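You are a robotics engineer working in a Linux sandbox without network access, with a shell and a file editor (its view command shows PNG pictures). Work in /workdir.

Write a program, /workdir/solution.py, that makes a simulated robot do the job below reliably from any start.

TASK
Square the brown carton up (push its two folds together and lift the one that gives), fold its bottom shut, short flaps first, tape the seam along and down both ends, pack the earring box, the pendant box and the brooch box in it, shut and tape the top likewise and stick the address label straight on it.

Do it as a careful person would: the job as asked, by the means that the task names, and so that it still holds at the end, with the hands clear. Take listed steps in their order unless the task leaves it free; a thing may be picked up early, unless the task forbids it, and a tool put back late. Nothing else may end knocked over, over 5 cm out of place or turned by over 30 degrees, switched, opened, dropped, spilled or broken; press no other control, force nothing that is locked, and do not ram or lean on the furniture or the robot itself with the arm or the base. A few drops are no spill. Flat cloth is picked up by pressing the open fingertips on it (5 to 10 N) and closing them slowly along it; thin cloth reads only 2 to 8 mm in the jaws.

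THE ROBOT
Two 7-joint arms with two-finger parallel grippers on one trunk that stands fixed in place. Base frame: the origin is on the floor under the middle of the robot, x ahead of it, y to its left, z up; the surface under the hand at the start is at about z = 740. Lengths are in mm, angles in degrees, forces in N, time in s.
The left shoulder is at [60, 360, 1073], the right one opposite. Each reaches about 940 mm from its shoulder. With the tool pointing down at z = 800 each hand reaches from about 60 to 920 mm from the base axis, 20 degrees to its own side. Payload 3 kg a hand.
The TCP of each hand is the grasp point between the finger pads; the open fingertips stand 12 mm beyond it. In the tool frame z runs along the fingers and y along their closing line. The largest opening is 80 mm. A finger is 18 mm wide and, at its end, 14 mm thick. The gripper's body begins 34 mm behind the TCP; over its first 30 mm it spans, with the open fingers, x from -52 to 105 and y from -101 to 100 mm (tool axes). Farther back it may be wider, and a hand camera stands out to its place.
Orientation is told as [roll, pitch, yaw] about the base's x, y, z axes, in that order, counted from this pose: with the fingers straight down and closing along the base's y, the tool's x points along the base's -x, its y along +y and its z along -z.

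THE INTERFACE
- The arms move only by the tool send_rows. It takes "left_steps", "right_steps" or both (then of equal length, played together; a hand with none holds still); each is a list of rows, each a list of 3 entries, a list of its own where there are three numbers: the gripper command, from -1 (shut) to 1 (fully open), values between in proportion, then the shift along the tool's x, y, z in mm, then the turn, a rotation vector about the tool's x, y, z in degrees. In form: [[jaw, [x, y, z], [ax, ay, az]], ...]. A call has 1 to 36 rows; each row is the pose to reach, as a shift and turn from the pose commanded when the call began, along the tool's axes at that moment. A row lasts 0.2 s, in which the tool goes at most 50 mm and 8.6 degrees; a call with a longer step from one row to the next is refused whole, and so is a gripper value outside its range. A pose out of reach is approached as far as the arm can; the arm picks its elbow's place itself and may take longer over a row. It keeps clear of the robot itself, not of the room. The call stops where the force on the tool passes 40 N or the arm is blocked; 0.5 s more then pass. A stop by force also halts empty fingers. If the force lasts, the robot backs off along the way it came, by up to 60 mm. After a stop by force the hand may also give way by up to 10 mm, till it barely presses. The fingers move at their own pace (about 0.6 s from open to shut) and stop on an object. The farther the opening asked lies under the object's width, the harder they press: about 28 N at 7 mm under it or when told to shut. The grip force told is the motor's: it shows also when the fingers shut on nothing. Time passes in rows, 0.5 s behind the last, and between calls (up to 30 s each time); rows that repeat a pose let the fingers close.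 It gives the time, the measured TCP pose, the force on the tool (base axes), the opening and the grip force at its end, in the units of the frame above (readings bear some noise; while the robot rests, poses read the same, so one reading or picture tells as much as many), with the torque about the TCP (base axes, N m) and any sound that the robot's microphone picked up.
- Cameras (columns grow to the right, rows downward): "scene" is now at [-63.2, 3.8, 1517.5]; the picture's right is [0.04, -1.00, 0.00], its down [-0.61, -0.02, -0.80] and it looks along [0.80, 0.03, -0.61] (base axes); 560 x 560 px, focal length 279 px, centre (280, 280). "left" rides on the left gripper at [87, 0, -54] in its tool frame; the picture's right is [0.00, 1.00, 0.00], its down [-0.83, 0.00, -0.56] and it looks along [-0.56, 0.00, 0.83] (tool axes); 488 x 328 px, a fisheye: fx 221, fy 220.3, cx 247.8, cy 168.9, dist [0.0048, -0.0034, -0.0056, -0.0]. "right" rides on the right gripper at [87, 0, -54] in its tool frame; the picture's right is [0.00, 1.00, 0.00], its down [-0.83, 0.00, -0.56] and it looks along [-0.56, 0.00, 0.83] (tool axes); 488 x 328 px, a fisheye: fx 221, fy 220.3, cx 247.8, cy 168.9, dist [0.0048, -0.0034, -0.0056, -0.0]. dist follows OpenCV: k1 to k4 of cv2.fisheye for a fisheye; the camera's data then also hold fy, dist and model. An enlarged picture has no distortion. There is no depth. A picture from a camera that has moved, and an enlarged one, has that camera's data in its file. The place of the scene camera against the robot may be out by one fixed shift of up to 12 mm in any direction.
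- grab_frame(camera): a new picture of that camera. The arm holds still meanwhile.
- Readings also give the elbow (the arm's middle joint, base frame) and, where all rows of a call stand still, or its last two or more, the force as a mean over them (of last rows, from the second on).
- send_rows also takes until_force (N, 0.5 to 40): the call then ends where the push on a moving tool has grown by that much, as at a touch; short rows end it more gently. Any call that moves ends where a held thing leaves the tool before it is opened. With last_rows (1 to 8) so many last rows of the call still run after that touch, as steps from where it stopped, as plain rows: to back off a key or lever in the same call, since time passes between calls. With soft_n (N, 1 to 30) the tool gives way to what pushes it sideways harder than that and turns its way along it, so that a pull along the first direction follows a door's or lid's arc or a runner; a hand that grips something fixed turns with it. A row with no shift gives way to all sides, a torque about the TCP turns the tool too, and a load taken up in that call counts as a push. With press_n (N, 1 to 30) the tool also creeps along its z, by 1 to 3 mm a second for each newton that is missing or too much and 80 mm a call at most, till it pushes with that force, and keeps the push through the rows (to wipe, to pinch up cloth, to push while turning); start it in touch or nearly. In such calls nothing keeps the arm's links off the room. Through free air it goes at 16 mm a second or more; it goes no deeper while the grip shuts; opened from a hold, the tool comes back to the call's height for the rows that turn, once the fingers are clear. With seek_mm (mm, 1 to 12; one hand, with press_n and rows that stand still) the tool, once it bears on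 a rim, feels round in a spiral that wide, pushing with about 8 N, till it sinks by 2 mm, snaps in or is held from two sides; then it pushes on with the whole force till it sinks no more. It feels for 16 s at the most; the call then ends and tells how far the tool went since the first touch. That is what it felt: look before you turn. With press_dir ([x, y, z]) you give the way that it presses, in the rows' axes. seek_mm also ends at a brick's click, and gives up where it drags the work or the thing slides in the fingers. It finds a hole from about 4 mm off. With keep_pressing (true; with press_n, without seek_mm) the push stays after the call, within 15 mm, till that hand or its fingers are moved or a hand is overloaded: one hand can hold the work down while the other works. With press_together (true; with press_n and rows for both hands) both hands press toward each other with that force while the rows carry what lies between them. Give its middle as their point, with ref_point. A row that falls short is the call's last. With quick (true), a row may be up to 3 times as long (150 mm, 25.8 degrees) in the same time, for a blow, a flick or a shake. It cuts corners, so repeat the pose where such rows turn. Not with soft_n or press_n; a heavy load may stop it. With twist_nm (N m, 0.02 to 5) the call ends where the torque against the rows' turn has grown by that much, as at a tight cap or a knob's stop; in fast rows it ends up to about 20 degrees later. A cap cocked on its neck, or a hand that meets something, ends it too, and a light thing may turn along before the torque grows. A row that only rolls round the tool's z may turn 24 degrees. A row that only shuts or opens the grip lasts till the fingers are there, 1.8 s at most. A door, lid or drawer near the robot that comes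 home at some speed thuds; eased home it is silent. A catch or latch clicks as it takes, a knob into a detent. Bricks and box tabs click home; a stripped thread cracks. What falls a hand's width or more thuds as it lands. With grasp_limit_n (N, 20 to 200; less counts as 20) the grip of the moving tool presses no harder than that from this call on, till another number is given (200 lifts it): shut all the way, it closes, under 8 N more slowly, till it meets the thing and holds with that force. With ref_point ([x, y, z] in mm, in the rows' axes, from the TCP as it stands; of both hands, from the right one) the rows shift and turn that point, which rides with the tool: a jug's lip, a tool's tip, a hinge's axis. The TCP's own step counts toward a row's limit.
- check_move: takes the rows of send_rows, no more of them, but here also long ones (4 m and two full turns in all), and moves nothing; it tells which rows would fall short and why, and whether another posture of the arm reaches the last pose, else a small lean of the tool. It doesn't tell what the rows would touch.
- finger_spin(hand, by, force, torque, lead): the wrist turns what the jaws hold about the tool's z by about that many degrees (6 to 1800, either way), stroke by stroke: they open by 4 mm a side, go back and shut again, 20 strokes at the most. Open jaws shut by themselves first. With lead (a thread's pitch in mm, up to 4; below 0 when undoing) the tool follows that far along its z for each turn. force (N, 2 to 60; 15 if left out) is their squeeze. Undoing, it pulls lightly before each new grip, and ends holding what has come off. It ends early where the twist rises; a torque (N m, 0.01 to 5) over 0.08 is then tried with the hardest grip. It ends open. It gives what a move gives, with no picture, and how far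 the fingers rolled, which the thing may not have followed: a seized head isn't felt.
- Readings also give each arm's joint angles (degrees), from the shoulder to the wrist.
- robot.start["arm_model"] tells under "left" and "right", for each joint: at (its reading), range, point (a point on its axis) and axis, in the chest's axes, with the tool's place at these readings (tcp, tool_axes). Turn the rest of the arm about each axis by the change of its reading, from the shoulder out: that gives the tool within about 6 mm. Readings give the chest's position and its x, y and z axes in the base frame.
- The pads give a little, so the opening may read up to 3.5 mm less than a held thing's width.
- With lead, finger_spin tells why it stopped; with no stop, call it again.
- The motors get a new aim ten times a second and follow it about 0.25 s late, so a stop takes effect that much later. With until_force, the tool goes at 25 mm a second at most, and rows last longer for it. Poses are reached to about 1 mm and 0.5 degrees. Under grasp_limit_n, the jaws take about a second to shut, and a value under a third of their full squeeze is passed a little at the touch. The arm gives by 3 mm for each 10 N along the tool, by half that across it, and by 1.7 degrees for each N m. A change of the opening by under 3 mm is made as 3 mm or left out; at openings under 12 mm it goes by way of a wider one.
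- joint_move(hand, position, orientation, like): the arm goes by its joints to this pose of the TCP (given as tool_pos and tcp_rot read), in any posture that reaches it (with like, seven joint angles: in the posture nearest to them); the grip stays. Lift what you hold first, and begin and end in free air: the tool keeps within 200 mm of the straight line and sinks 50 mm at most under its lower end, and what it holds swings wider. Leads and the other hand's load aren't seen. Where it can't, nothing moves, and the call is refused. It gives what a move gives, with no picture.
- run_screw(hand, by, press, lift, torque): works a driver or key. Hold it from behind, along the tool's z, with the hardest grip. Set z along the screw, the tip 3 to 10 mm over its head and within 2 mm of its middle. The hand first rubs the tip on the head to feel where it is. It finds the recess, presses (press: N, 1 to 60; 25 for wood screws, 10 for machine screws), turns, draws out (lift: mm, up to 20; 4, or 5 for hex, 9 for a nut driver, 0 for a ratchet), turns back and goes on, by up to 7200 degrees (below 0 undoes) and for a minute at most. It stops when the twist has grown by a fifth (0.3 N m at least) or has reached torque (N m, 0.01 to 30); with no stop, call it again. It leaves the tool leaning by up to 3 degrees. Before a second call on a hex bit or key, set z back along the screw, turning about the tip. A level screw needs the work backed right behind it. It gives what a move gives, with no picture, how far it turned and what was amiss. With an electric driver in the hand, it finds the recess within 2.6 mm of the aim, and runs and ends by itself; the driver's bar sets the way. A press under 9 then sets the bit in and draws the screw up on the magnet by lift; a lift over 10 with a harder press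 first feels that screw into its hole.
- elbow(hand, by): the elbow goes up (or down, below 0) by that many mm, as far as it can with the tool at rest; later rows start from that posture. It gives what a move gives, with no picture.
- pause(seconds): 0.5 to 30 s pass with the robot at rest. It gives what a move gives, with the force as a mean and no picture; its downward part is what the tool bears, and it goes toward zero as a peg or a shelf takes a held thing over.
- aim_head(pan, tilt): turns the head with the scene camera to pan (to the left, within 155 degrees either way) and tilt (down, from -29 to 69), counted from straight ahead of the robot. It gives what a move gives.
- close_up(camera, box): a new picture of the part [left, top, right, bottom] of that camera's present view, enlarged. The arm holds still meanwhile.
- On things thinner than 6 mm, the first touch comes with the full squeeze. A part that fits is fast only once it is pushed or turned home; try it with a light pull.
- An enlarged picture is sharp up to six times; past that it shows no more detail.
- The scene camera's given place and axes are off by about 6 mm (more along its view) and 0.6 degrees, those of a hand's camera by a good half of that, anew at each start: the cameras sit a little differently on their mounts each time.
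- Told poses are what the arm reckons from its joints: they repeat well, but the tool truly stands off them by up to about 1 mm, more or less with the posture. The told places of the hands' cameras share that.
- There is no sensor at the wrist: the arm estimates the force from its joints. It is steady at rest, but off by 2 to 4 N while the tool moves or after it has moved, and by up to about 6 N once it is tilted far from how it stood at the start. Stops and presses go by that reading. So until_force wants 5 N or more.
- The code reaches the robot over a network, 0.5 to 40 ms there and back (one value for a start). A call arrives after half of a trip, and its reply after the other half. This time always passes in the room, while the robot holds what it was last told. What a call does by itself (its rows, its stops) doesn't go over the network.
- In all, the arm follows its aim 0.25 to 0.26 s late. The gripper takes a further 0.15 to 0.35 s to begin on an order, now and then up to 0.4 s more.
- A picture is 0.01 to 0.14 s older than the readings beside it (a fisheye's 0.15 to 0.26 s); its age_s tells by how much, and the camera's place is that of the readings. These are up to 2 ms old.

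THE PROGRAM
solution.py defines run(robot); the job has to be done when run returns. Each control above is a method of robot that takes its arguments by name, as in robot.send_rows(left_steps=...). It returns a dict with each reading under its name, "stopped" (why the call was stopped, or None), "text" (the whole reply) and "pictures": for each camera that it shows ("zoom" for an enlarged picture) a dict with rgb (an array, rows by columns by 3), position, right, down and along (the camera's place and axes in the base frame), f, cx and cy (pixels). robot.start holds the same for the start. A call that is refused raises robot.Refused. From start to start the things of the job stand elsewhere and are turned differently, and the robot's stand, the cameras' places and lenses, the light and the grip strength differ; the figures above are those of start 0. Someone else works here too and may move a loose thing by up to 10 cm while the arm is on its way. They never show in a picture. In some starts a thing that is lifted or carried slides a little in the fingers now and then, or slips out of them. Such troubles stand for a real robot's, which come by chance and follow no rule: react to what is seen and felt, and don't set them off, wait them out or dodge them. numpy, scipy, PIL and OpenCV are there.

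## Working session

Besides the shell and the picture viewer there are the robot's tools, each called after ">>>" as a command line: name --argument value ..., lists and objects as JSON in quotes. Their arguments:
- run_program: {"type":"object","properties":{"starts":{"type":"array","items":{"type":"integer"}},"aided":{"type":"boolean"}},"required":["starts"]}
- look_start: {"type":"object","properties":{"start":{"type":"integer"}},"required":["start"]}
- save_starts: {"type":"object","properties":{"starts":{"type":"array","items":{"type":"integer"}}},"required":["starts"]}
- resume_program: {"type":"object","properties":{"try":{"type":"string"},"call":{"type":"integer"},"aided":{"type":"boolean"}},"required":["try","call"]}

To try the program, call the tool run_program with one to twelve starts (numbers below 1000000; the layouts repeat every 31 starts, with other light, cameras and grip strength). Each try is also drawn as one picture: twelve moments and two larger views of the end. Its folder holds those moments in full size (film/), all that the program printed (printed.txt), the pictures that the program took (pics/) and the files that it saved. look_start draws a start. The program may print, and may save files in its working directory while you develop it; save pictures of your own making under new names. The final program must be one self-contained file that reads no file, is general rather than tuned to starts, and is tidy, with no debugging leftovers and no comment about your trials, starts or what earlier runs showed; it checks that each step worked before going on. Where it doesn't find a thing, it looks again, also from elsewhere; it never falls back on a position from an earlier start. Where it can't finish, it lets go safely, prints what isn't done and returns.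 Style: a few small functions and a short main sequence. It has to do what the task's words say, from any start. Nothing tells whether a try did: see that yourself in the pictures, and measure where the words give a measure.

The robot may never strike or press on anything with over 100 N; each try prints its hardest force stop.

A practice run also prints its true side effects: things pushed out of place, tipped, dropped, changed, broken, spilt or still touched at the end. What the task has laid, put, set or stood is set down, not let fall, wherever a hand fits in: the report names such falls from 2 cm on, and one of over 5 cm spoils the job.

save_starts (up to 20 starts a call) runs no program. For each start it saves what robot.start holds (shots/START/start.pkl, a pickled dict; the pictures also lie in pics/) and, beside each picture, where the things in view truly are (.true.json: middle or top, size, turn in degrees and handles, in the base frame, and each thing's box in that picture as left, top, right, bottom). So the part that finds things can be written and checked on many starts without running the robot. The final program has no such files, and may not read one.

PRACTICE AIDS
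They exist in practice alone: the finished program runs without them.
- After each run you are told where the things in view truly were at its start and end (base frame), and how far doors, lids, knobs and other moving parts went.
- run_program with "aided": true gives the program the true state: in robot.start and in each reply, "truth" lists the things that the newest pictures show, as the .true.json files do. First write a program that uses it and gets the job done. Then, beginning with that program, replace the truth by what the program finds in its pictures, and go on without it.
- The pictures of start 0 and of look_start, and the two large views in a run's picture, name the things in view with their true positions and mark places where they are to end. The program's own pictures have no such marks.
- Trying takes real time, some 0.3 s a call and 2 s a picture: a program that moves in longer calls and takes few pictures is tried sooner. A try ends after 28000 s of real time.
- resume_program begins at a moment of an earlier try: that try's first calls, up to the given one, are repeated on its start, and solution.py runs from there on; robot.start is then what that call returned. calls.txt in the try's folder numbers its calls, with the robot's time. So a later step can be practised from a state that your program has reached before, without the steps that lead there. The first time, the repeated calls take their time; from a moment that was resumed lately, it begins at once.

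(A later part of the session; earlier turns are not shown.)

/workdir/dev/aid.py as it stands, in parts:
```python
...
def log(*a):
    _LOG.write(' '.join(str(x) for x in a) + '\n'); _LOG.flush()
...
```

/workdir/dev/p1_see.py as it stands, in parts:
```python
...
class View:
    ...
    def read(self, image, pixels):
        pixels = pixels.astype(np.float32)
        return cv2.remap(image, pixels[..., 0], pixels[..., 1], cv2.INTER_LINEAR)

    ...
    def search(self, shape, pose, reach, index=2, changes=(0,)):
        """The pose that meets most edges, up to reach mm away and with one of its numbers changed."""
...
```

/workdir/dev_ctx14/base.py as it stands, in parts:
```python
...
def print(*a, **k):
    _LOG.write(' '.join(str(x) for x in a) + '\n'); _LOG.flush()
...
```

```bash
cd /workdir && cat dev/p2_do.py
```

```text
# ---------------------------------------------------------------- squaring

def drag_flat(arms, flat, goal, spots):
    """Slides the flat carton, towards the robot first, under the fingertips of each hand at its spot along it."""
    def pressing(at, hand, up=0):
        height, lean = (16.5, 10) if hand == LEFT else (19.5, 0)
        return Pose(at.O + at.X * spots[hand] + UP * (height + up), axes(leaning(at.X, lean), at.X), 60)
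    arms.travel({hand: pressing(flat, hand, 20) for hand in spots}, 900)
    arms.move({hand: pressing(flat, hand) for hand in spots}, 4)
    nearer = flat._replace(O=vec(goal.O[0], *flat.O[1:]))
    arms.move({hand: [pressing(nearer, hand), pressing(goal, hand)] for hand in spots}, 10, 2)
    arms.move({hand: pressing(goal, hand, 20) for hand in spots}, 5)


def raise_fold(arms, flat):
    """Pushes the two folds together and lifts the right one, which gives."""
    O, X, Y = flat

    def hands(angle, push):
        lean = np.clip(angle - 20, 0, 42)
        R = axes(leaning(X, lean), X)
        left = O + X * (push - HALF_LENGTH) + UP * (1.5 + lean * .155) - R @ vec(9, 0, 12)
        right = (O + X * (HALF_LENGTH + 9 - push + 2 * HALF_WIDTH * cos(angle) + CARD * sin(angle))
                 + UP * (14 + 2 * HALF_WIDTH * max(0, sin(angle) - .035)))
        return Pose(left, R, 80), Pose(right, axes(-UP, X), 80)
    left, right = hands(0, -8)
    arms.travel({LEFT: shifted(left, UP * 30), RIGHT: shifted(right, UP * 30)}, 900)
    arms.move({LEFT: left, RIGHT: right}, 10)
    arms.move(both([hands(0, 13)] * 3), 4)
    arms.move(both(hands(a, np.interp(a, [8, 20, 40, 80], [13, 7, 3, 2])) for a in range(4, 77, 4)), 6)
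    arms.move({RIGHT: [hands(a, -1)[1] for a in range(68, 19, -8)]}, 10)
    arms.move({RIGHT: shifted(arms.aim[RIGHT], X * 15 + UP * 10), LEFT: shifted(arms.aim[LEFT], UP * 15 - X * 8)}, 10)


def behind_wall(flat, angle, push=2):
    """The left fingertips low against the left wall, which stands at that angle, so that the carton cannot slide."""
    O, X, Y = flat
    lean = np.clip(angle - 22, 20, 58)
    R = axes(leaning(X, lean), X)
    height = 2 + max(18 * sin(lean), 61 * sin(lean) - 46 * cos(lean) + 5)
    wall = ((height - CARD) * cos(angle) - CARD) / sin(angle) - HALF_LENGTH
    return Pose(O + X * (wall + push) + UP * height - R @ vec(9, 0, 12), R, 80)


def astride_fold(flat, angle, press):
    """A right fingertip on either side of the upper fold; they part as it opens, or it would wedge itself in."""
    O, X, Y = flat
    lean, seat, jaw = min(50, 90 - angle / 2), max(angle, 45), np.interp(angle, [35, 86], [16, 36])
    fold = O + X * HALF_LENGTH + UP * CARD + (X * cos(angle) + UP * sin(angle)) * (2 * HALF_WIDTH - press)
    lower = fold + UP * (CARD - jaw * sin(lean)) + X * (CARD + (CARD - jaw * sin(lean)) * cos(seat)) / sin(seat)
    fingers = leaning(-X, lean)
    return Pose(lower + (UP * sin(lean) - X * cos(lean)) * jaw / 2 - fingers * 12, axes(fingers, -Y), jaw)


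def break_creases(arms, flat, rest):
    """Bends the walls past square, so that they spring back less."""
    X, stop, straddle = flat.X, partial(behind_wall, flat), partial(astride_fold, flat)
    grip = straddle(rest, 0)
    arms.travel({RIGHT: shifted(grip, X * 25 + UP * 50), LEFT: shifted(stop(rest), UP * 20 - X * 8)}, 0)
    arms.move({RIGHT: [shifted(grip, X * 20), grip], LEFT: stop(rest, 0)}, 10)
    arms.move(both((stop(a, 4), straddle(a, np.interp(a, [30, 80], [1, 3]))) for a in range(30, 81, 10)), 8, 4)
    arms.move({LEFT: stop(86), RIGHT: straddle(86, 4)}, 4)
    press = 4
    for _ in range(3):      # the table's friction takes over from the left hand
        press += np.clip((24 - arms.force(RIGHT)[2]) / 3, -3, 4)
        arms.move({RIGHT: straddle(86, press)}, 3)
    arms.shift(LEFT, (UP - X) * 30, 10)
    arms.shift(LEFT, UP * 130 - X * 150, 35)
    for a in (95, 105, 115, 125, 135):
        arms.move({RIGHT: straddle(a, np.interp(a, [95, 135], [press, 2]))}, 8, 4)
    arms.move({RIGHT: [straddle(a, -2) for a in range(125, 74, -10)]}, 10, 4)
    arms.shift(RIGHT, (X + UP * .7) * 45, 10)


def both(pairs):
    """Pairs of left and right poses as ways for the two hands."""
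    return dict(zip((LEFT, RIGHT), zip(*pairs)))


def palms(left, right, across, slant=0):
    """Level hands whose fingertips touch two points from either side; across runs from left to right."""
    towards_robot = np.cross(across, UP)
    turns = [axes(way * cos(slant) - towards_robot * sin(slant), towards_robot) for way in (across, -across)]
    return [Pose(point - R @ vec(9 * (slant > 0), 0, 12), R, 16) for point, R in zip((left, right), turns)]


def roll_over(arms, across, middle, lift, goal):
    """Lifts what the hands squeeze, turns its near side up and sets its middle down at goal."""
    held = arms.aim[LEFT], arms.aim[RIGHT]

    def carried(angle, at, gap=0):
        Q = turn(across, -angle)
        return [Pose(at + Q @ (p - middle - R[:, 2] * gap), Q @ R, jaw) for p, R, jaw in held]
    top, over = middle + UP * lift, vec(goal[0], goal[1], middle[2] + lift)
    arms.move(both([carried(0, top)] + [carried(90 * k, top + (over - top) * k) for k in np.arange(1, 19) / 18]), 12)
    arms.move(both([carried(90, goal + UP * 8)]), 12)
    arms.move(both([carried(90, goal), carried(90, goal, 12)]), 3)
    arms.move(both([carried(90, goal, 40)]), 12)


def stand_up(arms, flat, rest, goal):
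    """Squeezes the lying sleeve square and stands it on its top flaps."""
    O, X, Y = flat

    def squeeze(angle, push):
        wall, out = X * cos(angle) + UP * sin(angle), X * sin(angle) - UP * cos(angle)
        left = O + UP * CARD - X * (HALF_LENGTH - push) + wall * 97 - out * CARD - UP * 21.5
        right = O + UP * CARD + X * (HALF_LENGTH - push) + wall * 143 + out * CARD - UP * 21.5
        return palms(left + UP * 43, right, X)
    left, right = squeeze(rest, -35)
    arms.travel({LEFT: left, RIGHT: right}, 930)
    arms.move(both([squeeze(rest, -5)]), 15)
    arms.move(both([squeeze(rest, 1)] + [squeeze(a, 2) for a in np.linspace(rest, 90, 5)[1:]] + [squeeze(90, 8)]), 4)
    roll_over(arms, X, O + UP * (CARD + HALF_WIDTH), 85, vec(*goal, RIM_BOTTOM_UP - HALF_HEIGHT + 1))


def flip(arms, carton):
    """Turns the carton from bottom up to upright, in two quarter turns by its long walls."""
    O, X, Y = carton
    end, wall = HALF_LENGTH + CARD, HALF_WIDTH + CARD
    middle = vec(O[0], O[1], RIM_BOTTOM_UP - HALF_HEIGHT)
    on_end = vec(O[0] + 35, O[1], TABLE + end)
    upright = vec(O[0], O[1], RIM_UPRIGHT - HALF_HEIGHT)
    for start, grip, lift, goal in ((middle, middle, 65, on_end), (on_end, on_end - X * 30 + UP * 10, 40, upright)):
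        def squeeze(push):
            return palms(grip + Y * (wall - push), grip - Y * (wall - push), -Y, 20)
        arms.travel(dict(zip((LEFT, RIGHT), squeeze(-35))), 900)
        arms.move(both([squeeze(-5)]), 15)
        arms.move(both([squeeze(7)]), 3)
        roll_over(arms, -Y, start, lift, goal + UP * .5)


# ------------------------------------------------------------------- flaps

def folding(crease, inwards, camera, angle, radius, lean, jaw, finger=1):
    """The pose in which the leading (1) or trailing (-1) fingertip holds a flap at an angle from upright."""
    fingers = leaning(inwards, lean)
    closing = inwards * cos(lean) + UP * sin(lean)
    outer = UP * sin(angle) - inwards * cos(angle)
    tip = crease + radius * (inwards * sin(angle) + UP * cos(angle)) + outer * (CARD + 6.75 * abs(closing @ outer))
    return Pose(tip - closing * finger * (jaw / 2 + 6.75) - fingers * 12, axes(fingers, camera), jaw)


def fold_short_flaps(arms, carton, furthest=174):
    """Both at once, far past level, from where they spring back to level. The seam lies across the table."""
    O, X, Y = carton

    def hands(angle):
        return [folding(O + end * HALF_LENGTH - UP * 3.9, -end, -Y, angle, 38, min(45, (190 - angle) * .7), 64)
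                for end in (-X, X)]
    left, right = hands(-25)
    arms.travel({LEFT: shifted(left, UP * 40 - X * 45), RIGHT: shifted(right, UP * 40 + X * 45)}, O[2] + 110)
    arms.move(both([(left, right)]), 20)
    arms.move(both(hands(a) for a in [*range(0, 161, 10), furthest, furthest]), 5, 4)
    arms.move(both(hands(a) for a in range(150, 69, -20)), 6, 4)
    arms.move({LEFT: shifted(arms.aim[LEFT], UP * 80 - X * 50), RIGHT: shifted(arms.aim[RIGHT], UP * 80 + X * 50)})


def spread_long_flaps(arms, carton):
    """Bends both long flaps outwards, to let a hand in. The seam points ahead."""
    O, X, Y = carton

    def hands(angle):
        return [folding(O + side * (HALF_WIDTH + CARD), side, -X, angle, 56, -35, 56, -1) for side in (Y, -Y)]
    left, right = hands(-8)
    arms.travel({LEFT: shifted(left, UP * 45), RIGHT: shifted(right, UP * 45)}, O[2] + 130)
    arms.move(both([(left, right)]), 12)
    arms.move(both(hands(a) for a in range(0, 101, 10)), 6)
    arms.move({hand: shifted(arms.aim[hand], UP * 110) for hand in SIDE}, 12)


def fold_long_flaps(arms, carton, spread):
    """Both at once, to level; they spring back half way. The seam points ahead."""
    O, X, Y = carton

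    def hands(angle):
        return [folding(O + side * HALF_WIDTH + X * 15, -side, -X, angle, 45, 48, 70) for side in (Y, -Y)]
    left, right = hands(-spread - 22)
    arms.travel({LEFT: shifted(left, (UP + Y) * 45), RIGHT: shifted(right, (UP - Y) * 45)}, O[2] + 110)
    arms.move(both([(left, right)]), 15)
    arms.move(both(hands(a) for a in [*np.arange(-spread, 91, 10), 98]), 6)
    arms.move(both(hands(a) for a in (75, 55, 35)), 10)
    arms.move({LEFT: shifted(arms.aim[LEFT], (UP + Y) * 45), RIGHT: shifted(arms.aim[RIGHT], (UP - Y) * 45)})


def swivel(arms, carton, flaps, goal):
    """Pinches the flap that is to face left and slides the carton to goal."""
    sides = [-carton.Y, carton.X, carton.Y, -carton.X]
    across = int(abs(goal.X[1]) > .7)
    n = max((across, across + 2), key=lambda n: sides[n] @ heading(135))
    along = -leaning(sides[n], .65 * flaps[n])
    crease = carton.O + sides[n] * ((HALF_WIDTH, HALF_LENGTH)[across] + CARD / 2) - UP * 3.9 * across
    pinch = Pose(crease + along * 66, axes(-along, np.cross(sides[n], UP)), 72)
    arms.travel({LEFT: shifted(pinch, along * 45)}, carton.O[2] + 120)
    arms.move({LEFT: pinch}, 12)
    check(1 < arms.grip(LEFT, 0) < 6, 'the flap is not between the fingers')
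    angle, way = wrap(bearing(-goal.X if across else goal.Y) - bearing(sides[n])), []
    for k in np.arange(1, 25) / 24:
        Q, middle = turn(UP, angle * k), carton.O + (goal.O - carton.O) * k
        way.append(Pose(middle + Q @ (pinch.p - carton.O) + UP * min(1, 12 * (1 - k)), Q @ pinch.R, 0))
    arms.move({LEFT: way}, 10)
    arms.grip(LEFT, pinch.jaw)
    arms.shift(LEFT, Q @ along * 45)


# ---------------------------------------------------- taking, putting down

def take(arms, hand, pose, jaw, width, beside=0):
    """Goes down beside a pose, then to it, and shuts the fingers to jaw on a thing of that width."""
    arms.move({hand: shifted(pose, beside + UP * 35)}, 20)
    arms.move({hand: [shifted(pose, beside), pose]}, 5, until_force=10)
    check(abs(arms.grip(hand, jaw) - width) < 4 and arms.holding[hand], 'the fingers hold nothing of the right width')
    arms.source[hand] = pose
    arms.shift(hand, UP * 15, 8)


def put_down(arms, hand, pose, height):
    shut = pose._replace(jaw=arms.aim[hand].jaw)
    arms.move({hand: arms.route(hand, shifted(shut, UP * 25), height)}, 25)
    arms.attempt({hand: shifted(shut, UP * .5)}, 5, until_force=10)
    arms.grip(hand, pose.jaw)
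    arms.shift(hand, UP * 70)


# ------------------------------------------------------------------ taping

def on_gun(gun, back=0):
    return Pose(gun.O - gun.X * back, axes(leaning(gun.X, GUN_TILT), -gun.X), 44)


def slide_gun(arms, gun, by):
    """Draws the lying gun nearer, or pushes it back, by the end of its handle."""
    take(arms, RIGHT, on_gun(gun, 100), 0, 22)
    put_down(arms, RIGHT, on_gun(gun, 100 + by), 0)


def holding_gun(roller, handle, side):
    """The right hand's pose for the place of the gun's roller, the way of its handle and the side of its roll."""
    fingers = np.cross(handle, side) * cos(GUN_TILT - 1) - handle * sin(GUN_TILT - 1)
    return Pose(roller + handle * 169 + side * 36, axes(fingers, handle), 0)


def gun_at(carton, x, z, tilt, y=0):
    """With the roller x along the seam and z over the shut flaps."""
    O, X, Y = carton
    handle = UP * cos(tilt) - X * sin(tilt)
    return holding_gun(O + X * x + Y * y + UP * (z + 2), handle, np.cross(Y, handle))


def bring_gun(arms, carton):
    """Takes the gun behind the carton, low and with its weight over the roller: if it fell, it would fall flat."""
    O, X, Y = carton

    def low(x, y, yaw, rise, lean=20):
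        Q = np.c_[X, Y, UP] @ turn(UP, yaw) @ turn(EY, rise) @ turn(UP, lean)
        return holding_gun(vec(*O[:2], TABLE + 50) + X * x + Y * y, -Q[:, 0], Q[:, 1])
    way = (160, -385, -45, 22), (120, -370, -60, 55), (150, -260, -80, 68), (145, -130, -90, 80, 5)
    arms.move({RIGHT: [low(*at) for at in way]})
    arms.move({RIGHT: gun_at(carton, 134, -41, -1)}, 30)


def hold_long_flaps(arms, carton):
    """The left fingers get astride both long flaps and press them down."""
    O, X, Y = carton

    def astride(angle, press=0):
        return Pose(O - X * 80 + UP * (12 + CARD + 60 * cos(angle) - press), axes(-UP, -X),
                    min(80, 2 * (HALF_WIDTH - 60 * sin(angle) + CARD * cos(angle))))
    arms.travel({LEFT: astride(30, -25)}, O[2] + 110)
    arms.move({LEFT: [astride(a) for a in range(30, 91, 4)] + [astride(90, 10)]}, 5)
    check(arms.force(LEFT)[2] < 26, 'the long flaps do not go down')


def tape_seam(arms, carton):
    """Up the far end and along the seam. The left hand gives way once the tape holds the flaps down."""
    gun = partial(gun_at, carton)
    arms.move({RIGHT: gun(113, -40, -1)}, 4)
    arms.move({RIGHT: gun(104, 2, -1)}, 4)
    check(re.search(r'\brip\b', arms.now['text']), 'no tape is heard to come off the roll')
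    arms.move({RIGHT: [gun(107, 22, -1), gun(102, 22, 1), gun(98, 14, 3), gun(90, 11, 3), gun(40, 11, 3)]}, 4, 3)
    check(arms.width(RIGHT) < 25, 'the roller is caught at the far edge')
    arms.shift(LEFT, UP * 30, 6)
    arms.shift(LEFT, carton.Y * 170 + UP * 20, 35)
    arms.move({RIGHT: [gun(10, 10, 12), gun(-100, 10, 12), gun(-105, 9, 35)]}, 6, 5)


def tape_near_end(arms, carton):
    """Round the edge and down, then the blade cuts the tape. The left hand holds the carton meanwhile."""
    O, X, Y = carton
    gun, R = partial(gun_at, carton), axes(leaning(-Y, 30), Y)
    hold = Pose(O + X * 30 + Y * 45 + UP * 2 - R @ vec(-9, 0, 12), R, 80)
    arms.move({LEFT: [shifted(hold, UP * 50), shifted(hold, UP * 8)]}, 20)
    arms.move({LEFT: shifted(hold, -UP * 6)}, 4)
    edge = (-112, 10, 45), (-120, 9, 55), (-127, 3, 62), (-129, -5, 66), (-127, -11, 72)
    arms.move({RIGHT: [gun(*at) for at in edge]}, 4, 3)
    arms.move({RIGHT: gun(-121, -11, 74)}, 4, 3)
    arms.move({RIGHT: gun(-118, -35, 74)}, 4, 3)
    arms.move({RIGHT: [gun(-118, -35, 60), gun(-112, -35, 38)]}, 4, 3)
    arms.move({RIGHT: gun(-150, -37, 38)}, 4)
    arms.move({RIGHT: gun(-150, 0, 15, -150), LEFT: shifted(hold, UP * 50)}, 15)


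# --------------------------------------------------------------- labelling

def pinching(tip, along, slope, jaw):
    """Fingers one above the other that point along a level way and slope down to tip."""
    fingers = leaning(along, 90 - slope)
    return Pose(tip - fingers * 12, axes(fingers, np.cross(UP, along)), jaw)


def take_label(arms, label):
    """Pinches the end that overhangs the feeder and peels the label off."""
    tip = label.O - label.X * 42

    def at(back, up, jaw):
        return pinching(tip - label.X * back + UP * up, label.X, 42, jaw)
    arms.travel({LEFT: at(40, 50, 34)}, 960)
    arms.move({LEFT: [at(30, 8, 34), at(0, 2, 34)]}, 8)
    arms.attempt({LEFT: [at(0, 2 + k, 34 - 4.25 * k) for k in range(1, 9)]})     # it may come off with a jerk
    arms.grip(LEFT, 0)
    arms.move({LEFT: [at(2, 30, 0), at(12, 55, 0), at(35, 100, 0)]}, 5)


def lay_label(arms, carton):
    """Lays the label on the left flap, free end first. The right hand presses that end on while the left lets go."""
    O, X, Y = carton
    end, fingers = O + UP * 2 + X * 57 + Y * 33, leaning(unit(Y * 2 - X), 28)
    press = Pose(end - X * 19 - UP * 4 - fingers * 12, axes(fingers, X), 0)

    def at(rise, slope, above=0, jaw=0):
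        return pinching(end + (UP * sin(rise) - X * cos(rise)) * 98 + UP * above, X, slope, jaw)
    arms.travel({LEFT: at(42, 30, 25), RIGHT: shifted(press, UP * 45 + X * 30 - Y * 100)}, 1000)
    arms.move({LEFT: [at(42, 30), at(30, 30), at(18, 38), at(9, 45)]}, 5, 3)
    arms.move({RIGHT: shifted(press, UP * 45 + X * 8)}, 20)
    arms.move({RIGHT: press}, 4)
    arms.holding[LEFT] = False
    arms.move({LEFT: at(9, 45, 5, 14)}, 1)
    arms.shift(LEFT, -X * 39, 3)
    arms.shift(LEFT, UP * 50 + Y * 30)
    arms.shift(RIGHT, UP * 30, 10)


def dab_label(arms, label):
    """Presses the label on all over with the right fingertips."""
    def at(x, up, jaw):
        return Pose(label.O + label.X * x + UP * (12 + up), axes(-UP, -label.X), jaw)
    arms.travel({RIGHT: at(46, 15, 0)}, 950)
    for jaw, way in ((0, 1), (22, -1), (44, 1)):
        arms.grip(RIGHT, jaw)
        arms.move({RIGHT: [at(x * way, up, jaw) for x in np.linspace(46, -46, 6) for up in (6, -5, -5, -5, 6)]}, 8)
    arms.shift(RIGHT, UP * 50)
```

```bash
cd /workdir && cat dev/p0_core.py; cat dev/aid.py
```

```text
"""Squares a flat carton up, tapes its bottom, packs three boxes, tapes its top and labels it.

Things are found by fitting their edges to the cameras' pictures. Lengths are in mm and angles in degrees, in the
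base frame. The sequence is in run, at the end.
"""
import re
from collections import namedtuple
from contextlib import suppress
from functools import partial
from itertools import islice, permutations, product

import cv2
import numpy as np
from scipy.optimize import least_squares
from scipy.spatial.transform import Rotation

LEFT, RIGHT = 'left', 'right'
SIDE = {LEFT: 1, RIGHT: -1}
EY, UP = np.eye(3)[1:]
DOWN = np.diag([-1., 1., -1.])      # tool axes at roll, pitch, yaw = 0
EASY_JOINTS = [0, 0, 0, 130, 0, 50, 0]
TABLE = 740.

# The carton, by its inner faces, on which its creases lie.
CARD, HALF_LENGTH, HALF_WIDTH, HALF_HEIGHT, FLAP, SLOT = 3.5, 110., 75., 50.7, 76.4, 2.75
RIM_BOTTOM_UP, RIM_UPRIGHT = 917., 843.3    # height of the upper long creases
LABEL, FEEDER_TOP = (114, 76, .4), 815.
PACKING_TILT = 23
GUN_TILT = 17       # the hand's camera then backs the handle's end, so that the gun cannot sag in the fingers
BOXES = {'earring box': (52, 52, 30), 'pendant box': (85, 52, 28), 'brooch box': (56, 45, 32)}

Pose = namedtuple('Pose', 'p R jaw')        # TCP, tool axes, opening in mm
Place = namedtuple('Place', 'O X Y')        # a point and two level axes
Table = namedtuple('Table', 'front left')   # the x and the y of two edges
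Grip = namedtuple('Grip', 'hand quarter tilt depth')     # a way to hold a box
Move = namedtuple('Move', 'act name grip to')            # of a box
Match = namedtuple('Match', 'samples pixels normals weight met lit')


class Failed(Exception):
    """A step did not work and could not be made good."""


class Stopped(Failed):
    """A move or a grip went wrong; the step may be tried again."""


def check(condition, trouble):
    if not condition:
        raise Stopped(trouble)


# ---------------------------------------------------------------- geometry

def vec(*v):
    return np.array(v, float)


def sin(deg):
    return np.sin(np.radians(deg))


def cos(deg):
    return np.cos(np.radians(deg))


def unit(v):
    return np.asarray(v, float) / np.linalg.norm(v)


def heading(deg):
    return vec(cos(deg), sin(deg), 0)


def bearing(v):
    return np.degrees(np.arctan2(v[1], v[0]))


def wrap(deg, period=360):
    return (deg + period / 2) % period - period / 2


def turn(axis, deg):
    return Rotation.from_rotvec(unit(axis) * deg, degrees=True).as_matrix()


def place(x, y, yaw, z=TABLE):
    return Place(vec(x, y, z), heading(yaw), heading(yaw + 90))


def axes(fingers, camera):
    """Tool axes with the fingers along one way and the camera on the side of the other."""
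    z = unit(fingers)
    x = unit(camera - (camera @ z) * z)
    return np.column_stack([x, np.cross(z, x), z])


def leaning(towards, deg):
    """The way of fingers that point down and by deg towards a level direction."""
    return towards * sin(deg) - UP * cos(deg)


def shifted(pose, by):
    return pose._replace(p=pose.p + by)


def swing_and_twist(hand, R):
    """Lean of the tool and bearing of its camera, counted the way round that the wrist can go."""
    axis = np.cross(-UP, R[:, 2])
    swing = axis / (np.linalg.norm(axis) + 1e-9) * np.degrees(np.arccos(np.clip(-R[2, 2], -1, 1)))
    twist = bearing(Rotation.from_rotvec(-swing, degrees=True).apply(R[:, 0]))
    return np.r_[swing, SIDE[hand] * ((SIDE[hand] * twist + 60) % 360 - 60)]


def between(hand, a, b, k):
    s = swing_and_twist(hand, a.R) * (1 - k) + swing_and_twist(hand, b.R) * k
    R = Rotation.from_rotvec(s[:3], degrees=True).as_matrix() @ axes(-UP, heading(s[3]))
    return Pose(a.p + (b.p - a.p) * k, R, a.jaw + (b.jaw - a.jaw) * k)


# -------------------------------------------------------------------- arms

class Arms:
    """Moves the hands through poses given in the base frame."""

    def __init__(self, robot):
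        self.robot = robot
        self.now = dict(robot.start)
        self.aim = {hand: self.measured(hand, self.width(hand)) for hand in SIDE}
        self.holding = dict.fromkeys(SIDE, False)
        self.source = {}        # where a hand took the thing that it carries
        self.asked = {}

    def measured(self, hand, jaw):
        R = Rotation.from_euler('xyz', self.now[hand + '_tcp_rot'], degrees=True).as_matrix() @ DOWN
        return Pose(vec(*self.now[hand + '_tool_pos']), R, jaw)

    def width(self, hand):
        return self.now[hand + '_grip_width']

    def force(self, hand):
        return vec(*self.now[hand + '_contact_force'])

    def rows(self, hand, poses):
        p0, R0, _ = self.aim[hand]
        return [[float(np.clip(jaw / 40 - 1, -1, 1)), (R0.T @ (p - p0)).tolist(),
                 Rotation.from_matrix(R0.T @ R).as_rotvec(degrees=True).tolist()] for p, R, jaw in poses]

    def sample(self, ways, speed, spin):
        """Cuts the hands' ways into rows that pass their waypoints together."""
        last, paths = dict(self.aim), {hand: [] for hand in ways}
        for i in range(max(map(len, ways.values()))):
            goal = {hand: way[min(i, len(way) - 1)] for hand, way in ways.items()}
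            need = max(max(np.linalg.norm(goal[h].p - last[h].p) / speed,
                           np.linalg.norm(swing_and_twist(h, goal[h].R) - swing_and_twist(h, last[h].R)) / spin,
                           abs(goal[h].jaw - last[h].jaw) / 25) for h in ways)
            n = max(1, int(np.ceil(need - 1e-6)))
            for hand in ways:
                paths[hand] += [between(hand, last[hand], goal[hand], k / n) for k in range(1, n + 1)]
            last = goal
        return paths

    def send(self, paths, **options):
        """Makes one call; returns why it fell short, or None."""
        try:
            reply = self.robot.send_rows(**{h + '_steps': self.rows(h, path) for h, path in paths.items()}, **options)
        except self.robot.Refused as refusal:
            reply = {**self.robot.pause(seconds=.5), 'stopped': str(refusal)}
        self.now.update(reply)
        return reply['stopped'] or next((line for line in reply['text'].split('\n') if 'out of reach' in line), None)

    def attempt(self, ways, speed=35, spin=6, **options):
        """Takes each hand through its poses (mm and degrees a row); returns why it stopped, or None."""
        ways = {hand: [way] if isinstance(way, Pose) else list(way) for hand, way in ways.items()}
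        paths = self.sample(ways, speed, spin)
        while any(paths.values()):
            part = {hand: path[:36] for hand, path in paths.items()}
            stopped = self.send(part, **options)
            for hand, path in part.items():
                self.aim[hand] = self.measured(hand, path[-1].jaw) if stopped else path[-1]
            done = 36
            if stopped:
                # Card that slides out from between parted fingers was never held: go on.
                parted = re.search(r'row (\d+) \((left|right) hand\): the held thing left', stopped)
                if not parted or self.holding[parted[2]]:
                    return stopped
                done = int(parted[1]) - 1
            paths = {hand: path[done:] for hand, path in paths.items()}
        return None

    def move(self, ways, speed=35, spin=6, **options):
        stopped = self.attempt(ways, speed, spin, **options)
        if stopped:
            raise Stopped('a move was stopped: ' + stopped)

    def shift(self, hand, by, speed=20):
        self.move({hand: shifted(self.aim[hand], by)}, speed)

    def grip(self, hand, jaw):
        """Sets the opening and returns what it reads then."""
        self.aim[hand] = self.aim[hand]._replace(jaw=jaw)
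        self.holding[hand] = False
        self.source.pop(hand, None)
        self.attempt({hand: [self.aim[hand]] * 4})
        self.holding[hand] = self.now[hand + '_gripper_force'] > 3
        return self.width(hand)

    def route(self, hand, goal, height):
        """Up to a height, across, and down to the goal."""
        return [shifted(pose, UP * max(0, height - pose.p[2])) for pose in (self.aim[hand], goal)] + [goal]

    def travel(self, goals, height):
        self.move({hand: self.route(hand, goal, height) for hand, goal in goals.items()})

    def reaches(self, hand, way):
        """Whether the parked hand can go this way."""
        key = hand, np.round([np.vstack([pose.p, pose.R * 100]) for pose in way]).tobytes()
        if key not in self.asked:
            path = self.sample({hand: way}, 70, 16)[hand]
            rows = self.rows(hand, path[::-int(np.ceil(len(path) / 36))][::-1])
            self.asked[key] = 'every row is in reach' in self.robot.check_move(**{hand + '_steps': rows})['text']
        return self.asked[key]

    def park(self, *hands):
        """Clear of the work and of the head's view of it, with the elbows up."""
        goals = {hand: Pose(vec(480, SIDE[hand] * 500, 1040), DOWN, 80) for hand in hands or SIDE}
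        stopped = self.attempt({hand: self.route(hand, goal, 1000) for hand, goal in goals.items()})
        check(not stopped or 'out of reach' in stopped, f'a move was stopped: {stopped}')
        for hand, goal in goals.items():
            twisted = np.abs(np.subtract(self.now[hand + '_joint angles'], EASY_JOINTS)).max() > 45
            if twisted or np.linalg.norm(self.measured(hand, 80).p - goal.p) > 2.5:
                self.now.update(self.robot.joint_move(hand=hand, position=goal.p.tolist(),
                                                      orientation=[0, 0, 0], like=EASY_JOINTS))
                self.aim[hand] = self.measured(hand, 80) if self.now['stopped'] else goal


# ------------------------------------------------------------ dev only
import json, pickle, sys, time
_LOG = open('log.txt', 'a')
def log(*a):
    _LOG.write(' '.join(str(x) for x in a) + '\n'); _LOG.flush()
np.set_printoptions(precision=1, suppress=True, linewidth=200)
_SH = {'bottom': 'b', 'top': 't', 'left': 'L', 'right': 'R', 'front': 'F', 'back': 'B', 'flap': '', 'wall': 'w', 'brown': '', 'carton': ''}
def truth(r):
    T = r.get('truth', []); T = T['things'] if isinstance(T, dict) else T
    return {t['name']: t for t in T}
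class Counted:
    def __init__(s, robot): s._r = robot; s.n = 0; s.start = robot.start; s.Refused = robot.Refused; s.last = robot.start; s.heard = ''
    def __getattr__(s, name):
        f = getattr(s._r, name)
        def g(**k):
            r = f(**k); s.n += 1
            if 'truth' in r: s.last = r
            s.heard += ''.join(l.replace('heard:', '') for l in r['text'].split('\n') if 'heard' in l)
            return r
        return g
_R = [None]; _KEPT = []; _SHARES = []
def state(arms):
    T = truth(arms.robot.last)
    a = ' '.join(sorted(''.join(_SH.get(w, w) for w in n.split()) + '=%d' % t['now'] for n, t in T.items() if 'now' in t and abs(t['now']) > 1.5 and not ('bottom' in n and abs(t['now'] - 90) < 1.5) and 'back wall' not in n and 'right wall' not in n))
    c = ['%s:%d,%d,%d/%d/%d' % (n[:3], *t['centre'], t['yaw'], t.get('tilt') or 0) for n, t in T.items() if n in ('brown carton', 'address label', 'red tape gun', *BOXES)]
    return ' '.join([*[(f"{h[0]}F{arms.force(h).round().astype(int)}w{arms.width(h):.0f}"+(f"g{arms.now[h+'_gripper_force']:.0f}" if arms.holding[h] else '')).replace('  ', ' ').replace('[ ', '[') for h in SIDE], a, *c])
def after(owner, name):
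    def deco(post):
        f = getattr(owner, name)
        def g(*a, **k):
            try: r = f(*a, **k)
            except Failed as e:
                post(e, *a, **k); raise
            post(r, *a, **k); return r
        g.__name__ = name; setattr(owner, name, g)
    return deco
@after(Arms, 'attempt')
def _(r, arms, *a, **k):
    fr = sys._getframe(2)
    while fr.f_code.co_name in ('move', 'shift', 'travel', 'g', 'attempt'): fr = fr.f_back
    log('#%d' % arms.robot.n, '%s:%d' % (fr.f_code.co_name, fr.f_lineno - fr.f_code.co_firstlineno), state(arms), time.strftime('%H:%M:%S') * ('label' in fr.f_code.co_name), 'HEARD' + arms.robot.heard if arms.robot.heard else '', 'STOP ' + r if r else ''); arms.robot.heard = ''
def keep(eyes, camera, view):
    _KEPT.append(dict(n=eyes.robot.n, camera=camera, picture=view.picture, error=view.error.copy(), hand=None if camera == 'scene' else tuple(eyes.arms.measured(camera, eyes.arms.width(camera))), truth=truth(eyes.robot.last), told=[]))
after(Eyes, 'head')(lambda v, eyes, *a: keep(eyes, 'scene', v))
after(Eyes, 'hand')(lambda v, eyes, hand: keep(eyes, hand, v))
_refine = refine
def refine(*a, **k):
    r = _refine(*a, **k); _SHARES.append('%.2f' % r[1]); return r
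def told(what, pose, rim=None):
    if not _KEPT: return
    T = _KEPT[-1]['truth']; err = ''; sh = ','.join(_SHARES); _SHARES.clear()
    if pose is None or isinstance(pose, Exception): return log('   see #%d' % _R[0].n, what, 'NONE', sh, pose)
    _KEPT[-1]['told'].append((what, pose, sh, rim))
    t = T.get(what) or (T.get('brown carton') if what in ('lying', 'standing') else None)
    if t:
        c = vec(*t['centre'][:2]); yaw = t['yaw'] + 90 * (what in ('pendant box', 'address label'))
        if what == 'standing':
            n = heading(t['yaw'] + 90)[:2]; c = c + n * 76.75 * np.sign((pose[:2] - c) @ n)
        err = 'err %s' % np.r_[pose[:2] - c, wrap(pose[2] - yaw, 90 if 'ear' in what else 180)]
    log('   see #%d' % _R[0].n, _KEPT[-1]['camera'][0], what, pose.round().astype(int), sh, err)
def _pl(p, more=()): return np.r_[p.O[:2], bearing(p.X), list(more)]
def _bad(r): return r is None or isinstance(r, Exception)
after(Eyes, 'lying')(lambda r, *a: told('lying', r if _bad(r) else _pl(*r)))
after(Eyes, 'standing')(lambda r, e, g, *a: told('standing', r if _bad(r) else _pl(*r), g.O[2]))
after(Eyes, 'boxes_in')(lambda r, e, v, shapes, *a: [(_SHARES.clear(), told(n, r.get(n))) for n in shapes if n in BOXES])
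after(Eyes, 'box_below')(lambda r, e, h, n, g: told(n, r))
after(Eyes, 'label')(lambda r, *a: told('address label', r if _bad(r) else _pl(r)))
after(Eyes, 'label_on')(lambda r, *a: told('address label', r if _bad(r) else _pl(r)))
after(Eyes, 'taped')(lambda r, *a: log('   taped', r))
after(Eyes, 'gun_below')(lambda r, *a: told('red tape gun', r if _bad(r) else np.r_[(r.O + r.X * 26 + r.Y * 15.5)[:2], bearing(r.X)]))
after(Eyes, 'calibrate')(lambda r, e, *a: (log('   calibrated', r, *_SHARES, *[x.round(1).tolist() for x in e.errors.values()]), _SHARES.clear()))
def dump():
    pickle.dump(_KEPT, open('views.pkl', 'wb'))
if 'Job' in globals():
    after(Layout, 'plan')(lambda r, lay, boxes: log('   plan', [lay.fault(n, boxes) for n in boxes], *['%s %s %s%d/%d %s;' % (m.act.__name__[:4], m.name[:3], m.grip.hand[0], m.grip.quarter, m.grip.tilt, m.to.astype(int)) for m in r]))
    after(Job, 'look_round')(lambda r, j: log('   table', j.eyes.table, j.places and j.places.flat.O))
    _let_go = Job.let_go
    def let_go(job):
        log('TROUBLE', sys.exc_info()[1] or sys._getframe(1).f_locals.get('reason'), state(job.arms)); job.eyes.head(vec(680, -100, 800), 450); _let_go(job)
    Job.let_go = let_go
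    _do = Job.do
    def do(job, step):
        log('== #%d' % job.arms.robot.n, getattr(step, '__name__', None) or step.args, 't=%d' % job.arms.now['t'], time.strftime('%H:%M:%S')); return _do(job, step)
    Job.do = do
    _run = run
    def run(robot):
        _R[0] = Counted(robot)
        try: _run(_R[0])
        finally: log('== end', time.strftime('%H:%M:%S')); dump()
```

```bash
cd /workdir && cat > dev/t35.py <<'EOF'
import re, glob, sys
for f in sorted(glob.glob('runs/0[6-9]*_start*/log.txt')):
    L = open(f).read().split('\n'); plan = None
    for i, l in enumerate(L):
        if l.strip().startswith('plan'): plan = l.strip()
        if 'pull_box:5' in l and plan:
            m = re.search(r'pull (\w+) (\w+/\d+) \[\s*(-?\d+)\s+(-?\d+)\s+(-?\d+)\]', plan)
            if not m: continue
            nm = m[1]
            def pos(s):
                a = re.findall(nm + r':(-?\d+),(-?\d+),75\d', s); return a[-1] if a else None
            F = re.search(m[2][0] + r'F(\[.*?\])', l)[1]
            print(f.split('/')[1], nm, m[2], 'from', pos(l), 'goal', (m[3], m[4]), 'got', pos(L[i + 1]) or pos(L[i+2]), F, 'STOP' in l + L[i+1])
EOF
python3 dev/t35.py
```

```text
060_start36 bro l2/10 from ('749', '-40') goal ('689', '-4') got ('690', '-7') [0 0 5] False
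060_start37 pen r3/35 from ('860', '-89') goal ('790', '-90') got ('791', '-90') [-1 -1 8] False
060_start43 pen l2/10 from ('772', '144') goal ('713', '179') got ('724', '168') [-1 2 4] False
060_start45 pen r1/35 from ('831', '13') goal ('799', '30') got ('803', '29') [-1 0 4] False
060_start45 pen r1/35 from ('803', '29') goal ('769', '48') got ('774', '46') [-1 0 5] False
060_start45 pen r2/10 from ('775', '46') goal ('751', '18') got ('756', '16') [0 0 5] False
060_start45 pen r2/10 from ('757', '16') goal ('690', '53') got ('700', '50') [0 -1 4] False
060_start46 pen l2/10 from ('777', '242') goal ('718', '275') got ('717', '275') [0 0 5] False
060_start59 pen l2/10 from ('713', '58') goal ('695', '28') got ('698', '31') [-2 1 4] False
060_start60 pen r1/35 from ('830', '68') goal ('814', '35') got ('812', '38') [-3 -1 5] False
060_start60 pen l1/35 from ('812', '38') goal ('753', '70') got ('754', '72') [0 2 5] False
060_start71 pen l2/10 from ('631', '229') goal ('597', '168') got ('598', '171') [-2 -1 7] False
060_start71 pen l2/10 from ('598', '170') goal ('599', '240') got ('598', '237') [-2 0 7] False
060_start85 ear r2/10 from ('758', '-4') goal ('696', '30') got ('700', '28') [-2 0 6] False
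060_start85 bro l1/35 from ('878', '-12') goal ('859', '-41') got ('860', '-42') [0 2 6] False
060_start85 bro l1/35 from ('861', '-42') goal ('859', '28') got ('860', '26') [-1 3 7] False
060_start85 bro l1/35 from ('861', '26') goal ('789', '28') got ('792', '26') [-1 3 7] False
060_start85 bro l1/35 from ('793', '26') goal ('728', '63') got ('733', '60') [-2 2 7] False
061_start102 pen l2/10 from ('631', '229') goal ('594', '168') got ('596', '169') [-3 0 9] False
061_start102 pen l2/10 from ('596', '169') goal ('594', '239') got ('597', '236') [-4 3 7] False
061_start107 pen r1/35 from ('831', '13') goal ('798', '31') got ('802', '29') [-2 -1 4] False
061_start107 pen r1/35 from ('802', '29') goal ('768', '48') got ('772', '47') [-2 -2 5] False
061_start107 pen r2/10 from ('772', '47') goal ('751', '18') got ('756', '18') [0 -2 7] False
061_start107 pen r2/10 from ('756', '18') goal ('690', '53') got ('699', '51') [-1 -1 4] False
061_start116 ear r2/10 from ('758', '-5') goal ('697', '30') got ('699', '30') [0 0 6] False
061_start116 bro l1/35 from ('877', '-13') goal ('860', '-42') got ('861', '-42') [1 -3 7] False
061_start122 pen r1/35 from ('830', '68') goal ('761', '66') got ('760', '68') [0 0 3] False
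061_start122 ear l0/42 from ('827', '359') goal ('795', '357') got ('792', '359') [-1 -1 4] False
061_start122 bro l2/10 from ('727', '360') goal ('692', '298') got ('694', '303') [0 1 5] False
061_start99 pen r3/35 from ('860', '-89') goal ('788', '-87') got ('825', '-86') [-3 0 2] False
061_start99 pen r1/35 from ('825', '-86') goal ('754', '-84') got ('760', '-86') [-4 -1 3] False
072_start107 pen r1/35 from ('831', '13') goal ('798', '30') got ('801', '30') [-2 0 3] False
072_start107 pen r1/35 from ('802', '31') goal ('768', '48') got ('771', '48') [-3 -1 5] False
072_start107 pen r2/10 from ('771', '48') goal ('750', '18') got ('754', '18') [-1 -3 6] False
072_start107 pen r2/10 from ('755', '18') goal ('690', '53') got ('696', '51') [-2 -1 3] False
072_start113 pen l2/10 from ('736', '119') goal ('706', '136') got ('707', '135') [1 2 7] False
072_start116 ear r2/10 from ('758', '-5') goal ('698', '30') got ('702', '28') [-3 -3 6] False
072_start116 bro l1/35 from ('876', '-13') goal ('861', '-43') got ('860', '-43') [1 -2 3] False
072_start116 bro l1/35 from ('840', '-49') goal ('806', '10') got ('805', '10') [0 0 7] False
072_start118 bro l1/35 from ('841', '82') goal ('782', '116') got ('822', '100') [-1 0 6] False
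072_start118 bro r1/35 from ('823', '100') goal ('788', '160') got ('788', '159') [-2 -2 6] False
079_start116 ear r2/10 from ('758', '-5') goal ('698', '30') got ('701', '28') [-1 -2 4] False
079_start116 bro l1/35 from ('878', '-12') goal ('860', '-42') got ('862', '-42') [2 -1 6] False
079_start120 pen l2/10 from ('709', '145') goal ('674', '205') got ('675', '204') [0 3 5] False
079_start123 bro l2/10 from ('782', '193') goal ('721', '227') got ('723', '227') [-1 2 7] False
079_start129 bro l2/10 from ('749', '-40') goal ('689', '-5') got ('691', '-7') [-1 1 2] False
079_start136 pen l2/10 from ('772', '144') goal ('709', '179') got ('723', '171') [-4 2 2] False
079_start139 pen l2/10 from ('788', '301') goal ('718', '277') got ('779', '308') [1 0 0] False
079_start147 bro r1/35 from ('877', '-12') goal ('846', '-27') got ('847', '-30') [-2 0 3] False
079_start152 pen l2/10 from ('713', '58') goal ('695', '27') got ('698', '30') [0 2 6] False
083_start161 pen r3/35 from ('860', '-89') goal ('791', '-88') got ('792', '-89') [-1 -4 6] False
083_start161 pen r2/10 from ('792', '-89') goal ('733', '-53') got ('735', '-55') [-1 -2 6] False
083_start164 pen l2/10 from ('631', '229') goal ('596', '168') got ('597', '170') [-1 2 7] False
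083_start164 pen l2/10 from ('597', '170') goal ('597', '240') got ('597', '238') [-1 1 9] False
083_start169 pen r1/35 from ('831', '13') goal ('801', '30') got ('802', '30') [-3 0 6] False
083_start169 pen r1/35 from ('802', '30') goal ('770', '48') got ('773', '46') [-4 0 7] False
083_start169 pen r2/10 from ('773', '46') goal ('753', '17') got ('757', '16') [-2 -1 6] False
083_start169 pen r2/10 from ('757', '16') goal ('692', '52') got ('698', '49') [-2 0 6] False
084_start175 pen l2/10 from ('736', '119') goal ('704', '137') got ('706', '135') [2 2 8] False
084_start176 pen l2/10 from ('769', '72') goal ('752', '101') got ('752', '100') [-2 -1 6] False
084_start178 ear r2/10 from ('758', '-4') goal ('696', '31') got ('706', '27') [-1 0 4] False
084_start178 bro l1/35 from ('877', '-12') goal ('846', '-28') got ('847', '-30') [2 0 6] False
084_start178 bro l1/35 from ('844', '-23') goal ('783', '13') got ('785', '10') [1 -1 6] False
084_start180 bro l1/35 from ('841', '82') goal ('781', '116') got ('841', '87') [-2 2 6] False
084_start180 bro l1/35 from ('842', '87') goal ('781', '121') got ('840', '92') [-2 2 7] False
084_start180 bro l1/35 from ('840', '92') goal ('780', '126') got ('843', '95') [-1 2 8] False
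084_start180 bro l1/35 from ('844', '95') goal ('783', '129') got ('845', '99') [-1 2 5] False
084_start180 bro l1/35 from ('845', '99') goal ('785', '133') got ('848', '103') [-1 2 6] False
084_start180 bro l1/35 from ('849', '103') goal ('789', '137') got ('852', '107') [-2 2 6] False
084_start180 bro l1/35 from ('852', '107') goal ('783', '105') got ('830', '100') [-2 1 6] False
084_start180 bro r1/35 from ('830', '100') goal ('796', '159') got ('800', '151') [0 -1 8] True
084_start182 pen l2/10 from ('709', '146') goal ('676', '205') got ('676', '204') [1 0 4] False
086_start195 pen l2/10 from ('631', '230') goal ('595', '169') got ('596', '169') [-2 2 5] False
086_start195 pen l2/10 from ('596', '169') goal ('596', '240') got ('597', '235') [-2 1 8] False
086_start200 pen r1/35 from ('832', '13') goal ('802', '31') got ('802', '30') [-3 1 5] False
086_start200 pen r1/35 from ('802', '30') goal ('771', '49') got ('772', '47') [-3 1 6] False
086_start200 pen r2/10 from ('773', '47') goal ('754', '18') got ('755', '17') [-2 1 5] False
086_start200 pen r2/10 from ('755', '18') goal ('693', '53') got ('696', '52') [-4 0 7] False
086_start202 ear l2/10 from ('786', '49') goal ('751', '111') got ('753', '107') [-2 0 5] False
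086_start206 pen l2/10 from ('736', '119') goal ('709', '134') got ('705', '135') [-4 2 7] False
092_start207 pen l2/10 from ('769', '72') goal ('752', '101') got ('752', '100') [-2 0 4] False
092_start209 ear r2/10 from ('758', '-4') goal ('695', '32') got ('702', '28') [0 -1 6] False
092_start209 bro r1/35 from ('877', '-12') goal ('805', '-9') got ('811', '-12') [0 -3 7] False
092_start211 bro l1/35 from ('841', '82') goal ('781', '116') got ('845', '84') [-3 3 7] False
092_start211 bro l1/35 from ('845', '84') goal ('785', '118') got ('850', '88') [-2 2 6] False
092_start211 bro l1/35 from ('850', '88') goal ('790', '122') got ('855', '91') [-2 2 7] False
092_start211 bro l1/35 from ('855', '91') goal ('795', '125') got ('863', '91') [-2 3 7] False
092_start211 bro l1/35 from ('863', '90') goal ('793', '90') got ('863', '84') [-1 3 6] False
092_start211 bro l1/35 from ('864', '84') goal ('794', '83') got ('852', '78') [-3 2 7] False
092_start211 bro l1/35 from ('852', '78') goal ('792', '112') got ('854', '81') [-3 3 7] False
092_start211 bro l1/35 from ('855', '81') goal ('794', '115') got ('860', '83') [-2 2 5] False
092_start211 bro l1/35 from ('860', '83') goal ('799', '117') got ('859', '89') [-2 2 4] False
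092_start211 bro l1/35 from ('860', '89') goal ('799', '123') got ('859', '95') [0 1 4] False
092_start211 bro l1/35 from ('859', '95') goal ('799', '129') got ('865', '96') [-2 2 6] False
092_start211 bro l1/35 from ('865', '96') goal ('805', '60') got ('805', '61') [-1 3 5] False
092_start213 pen l2/10 from ('709', '145') goal ('673', '205') got ('674', '205') [-1 0 5] False
092_start214 pen l2/10 from ('713', '58') goal ('696', '28') got ('696', '30') [-1 1 4] False
092_start215 pen r1/35 from ('830', '68') goal ('760', '66') got ('761', '68') [-3 -3 3] False
092_start216 bro l2/10 from ('782', '193') goal ('721', '227') got ('723', '227') [-1 1 6] False
```

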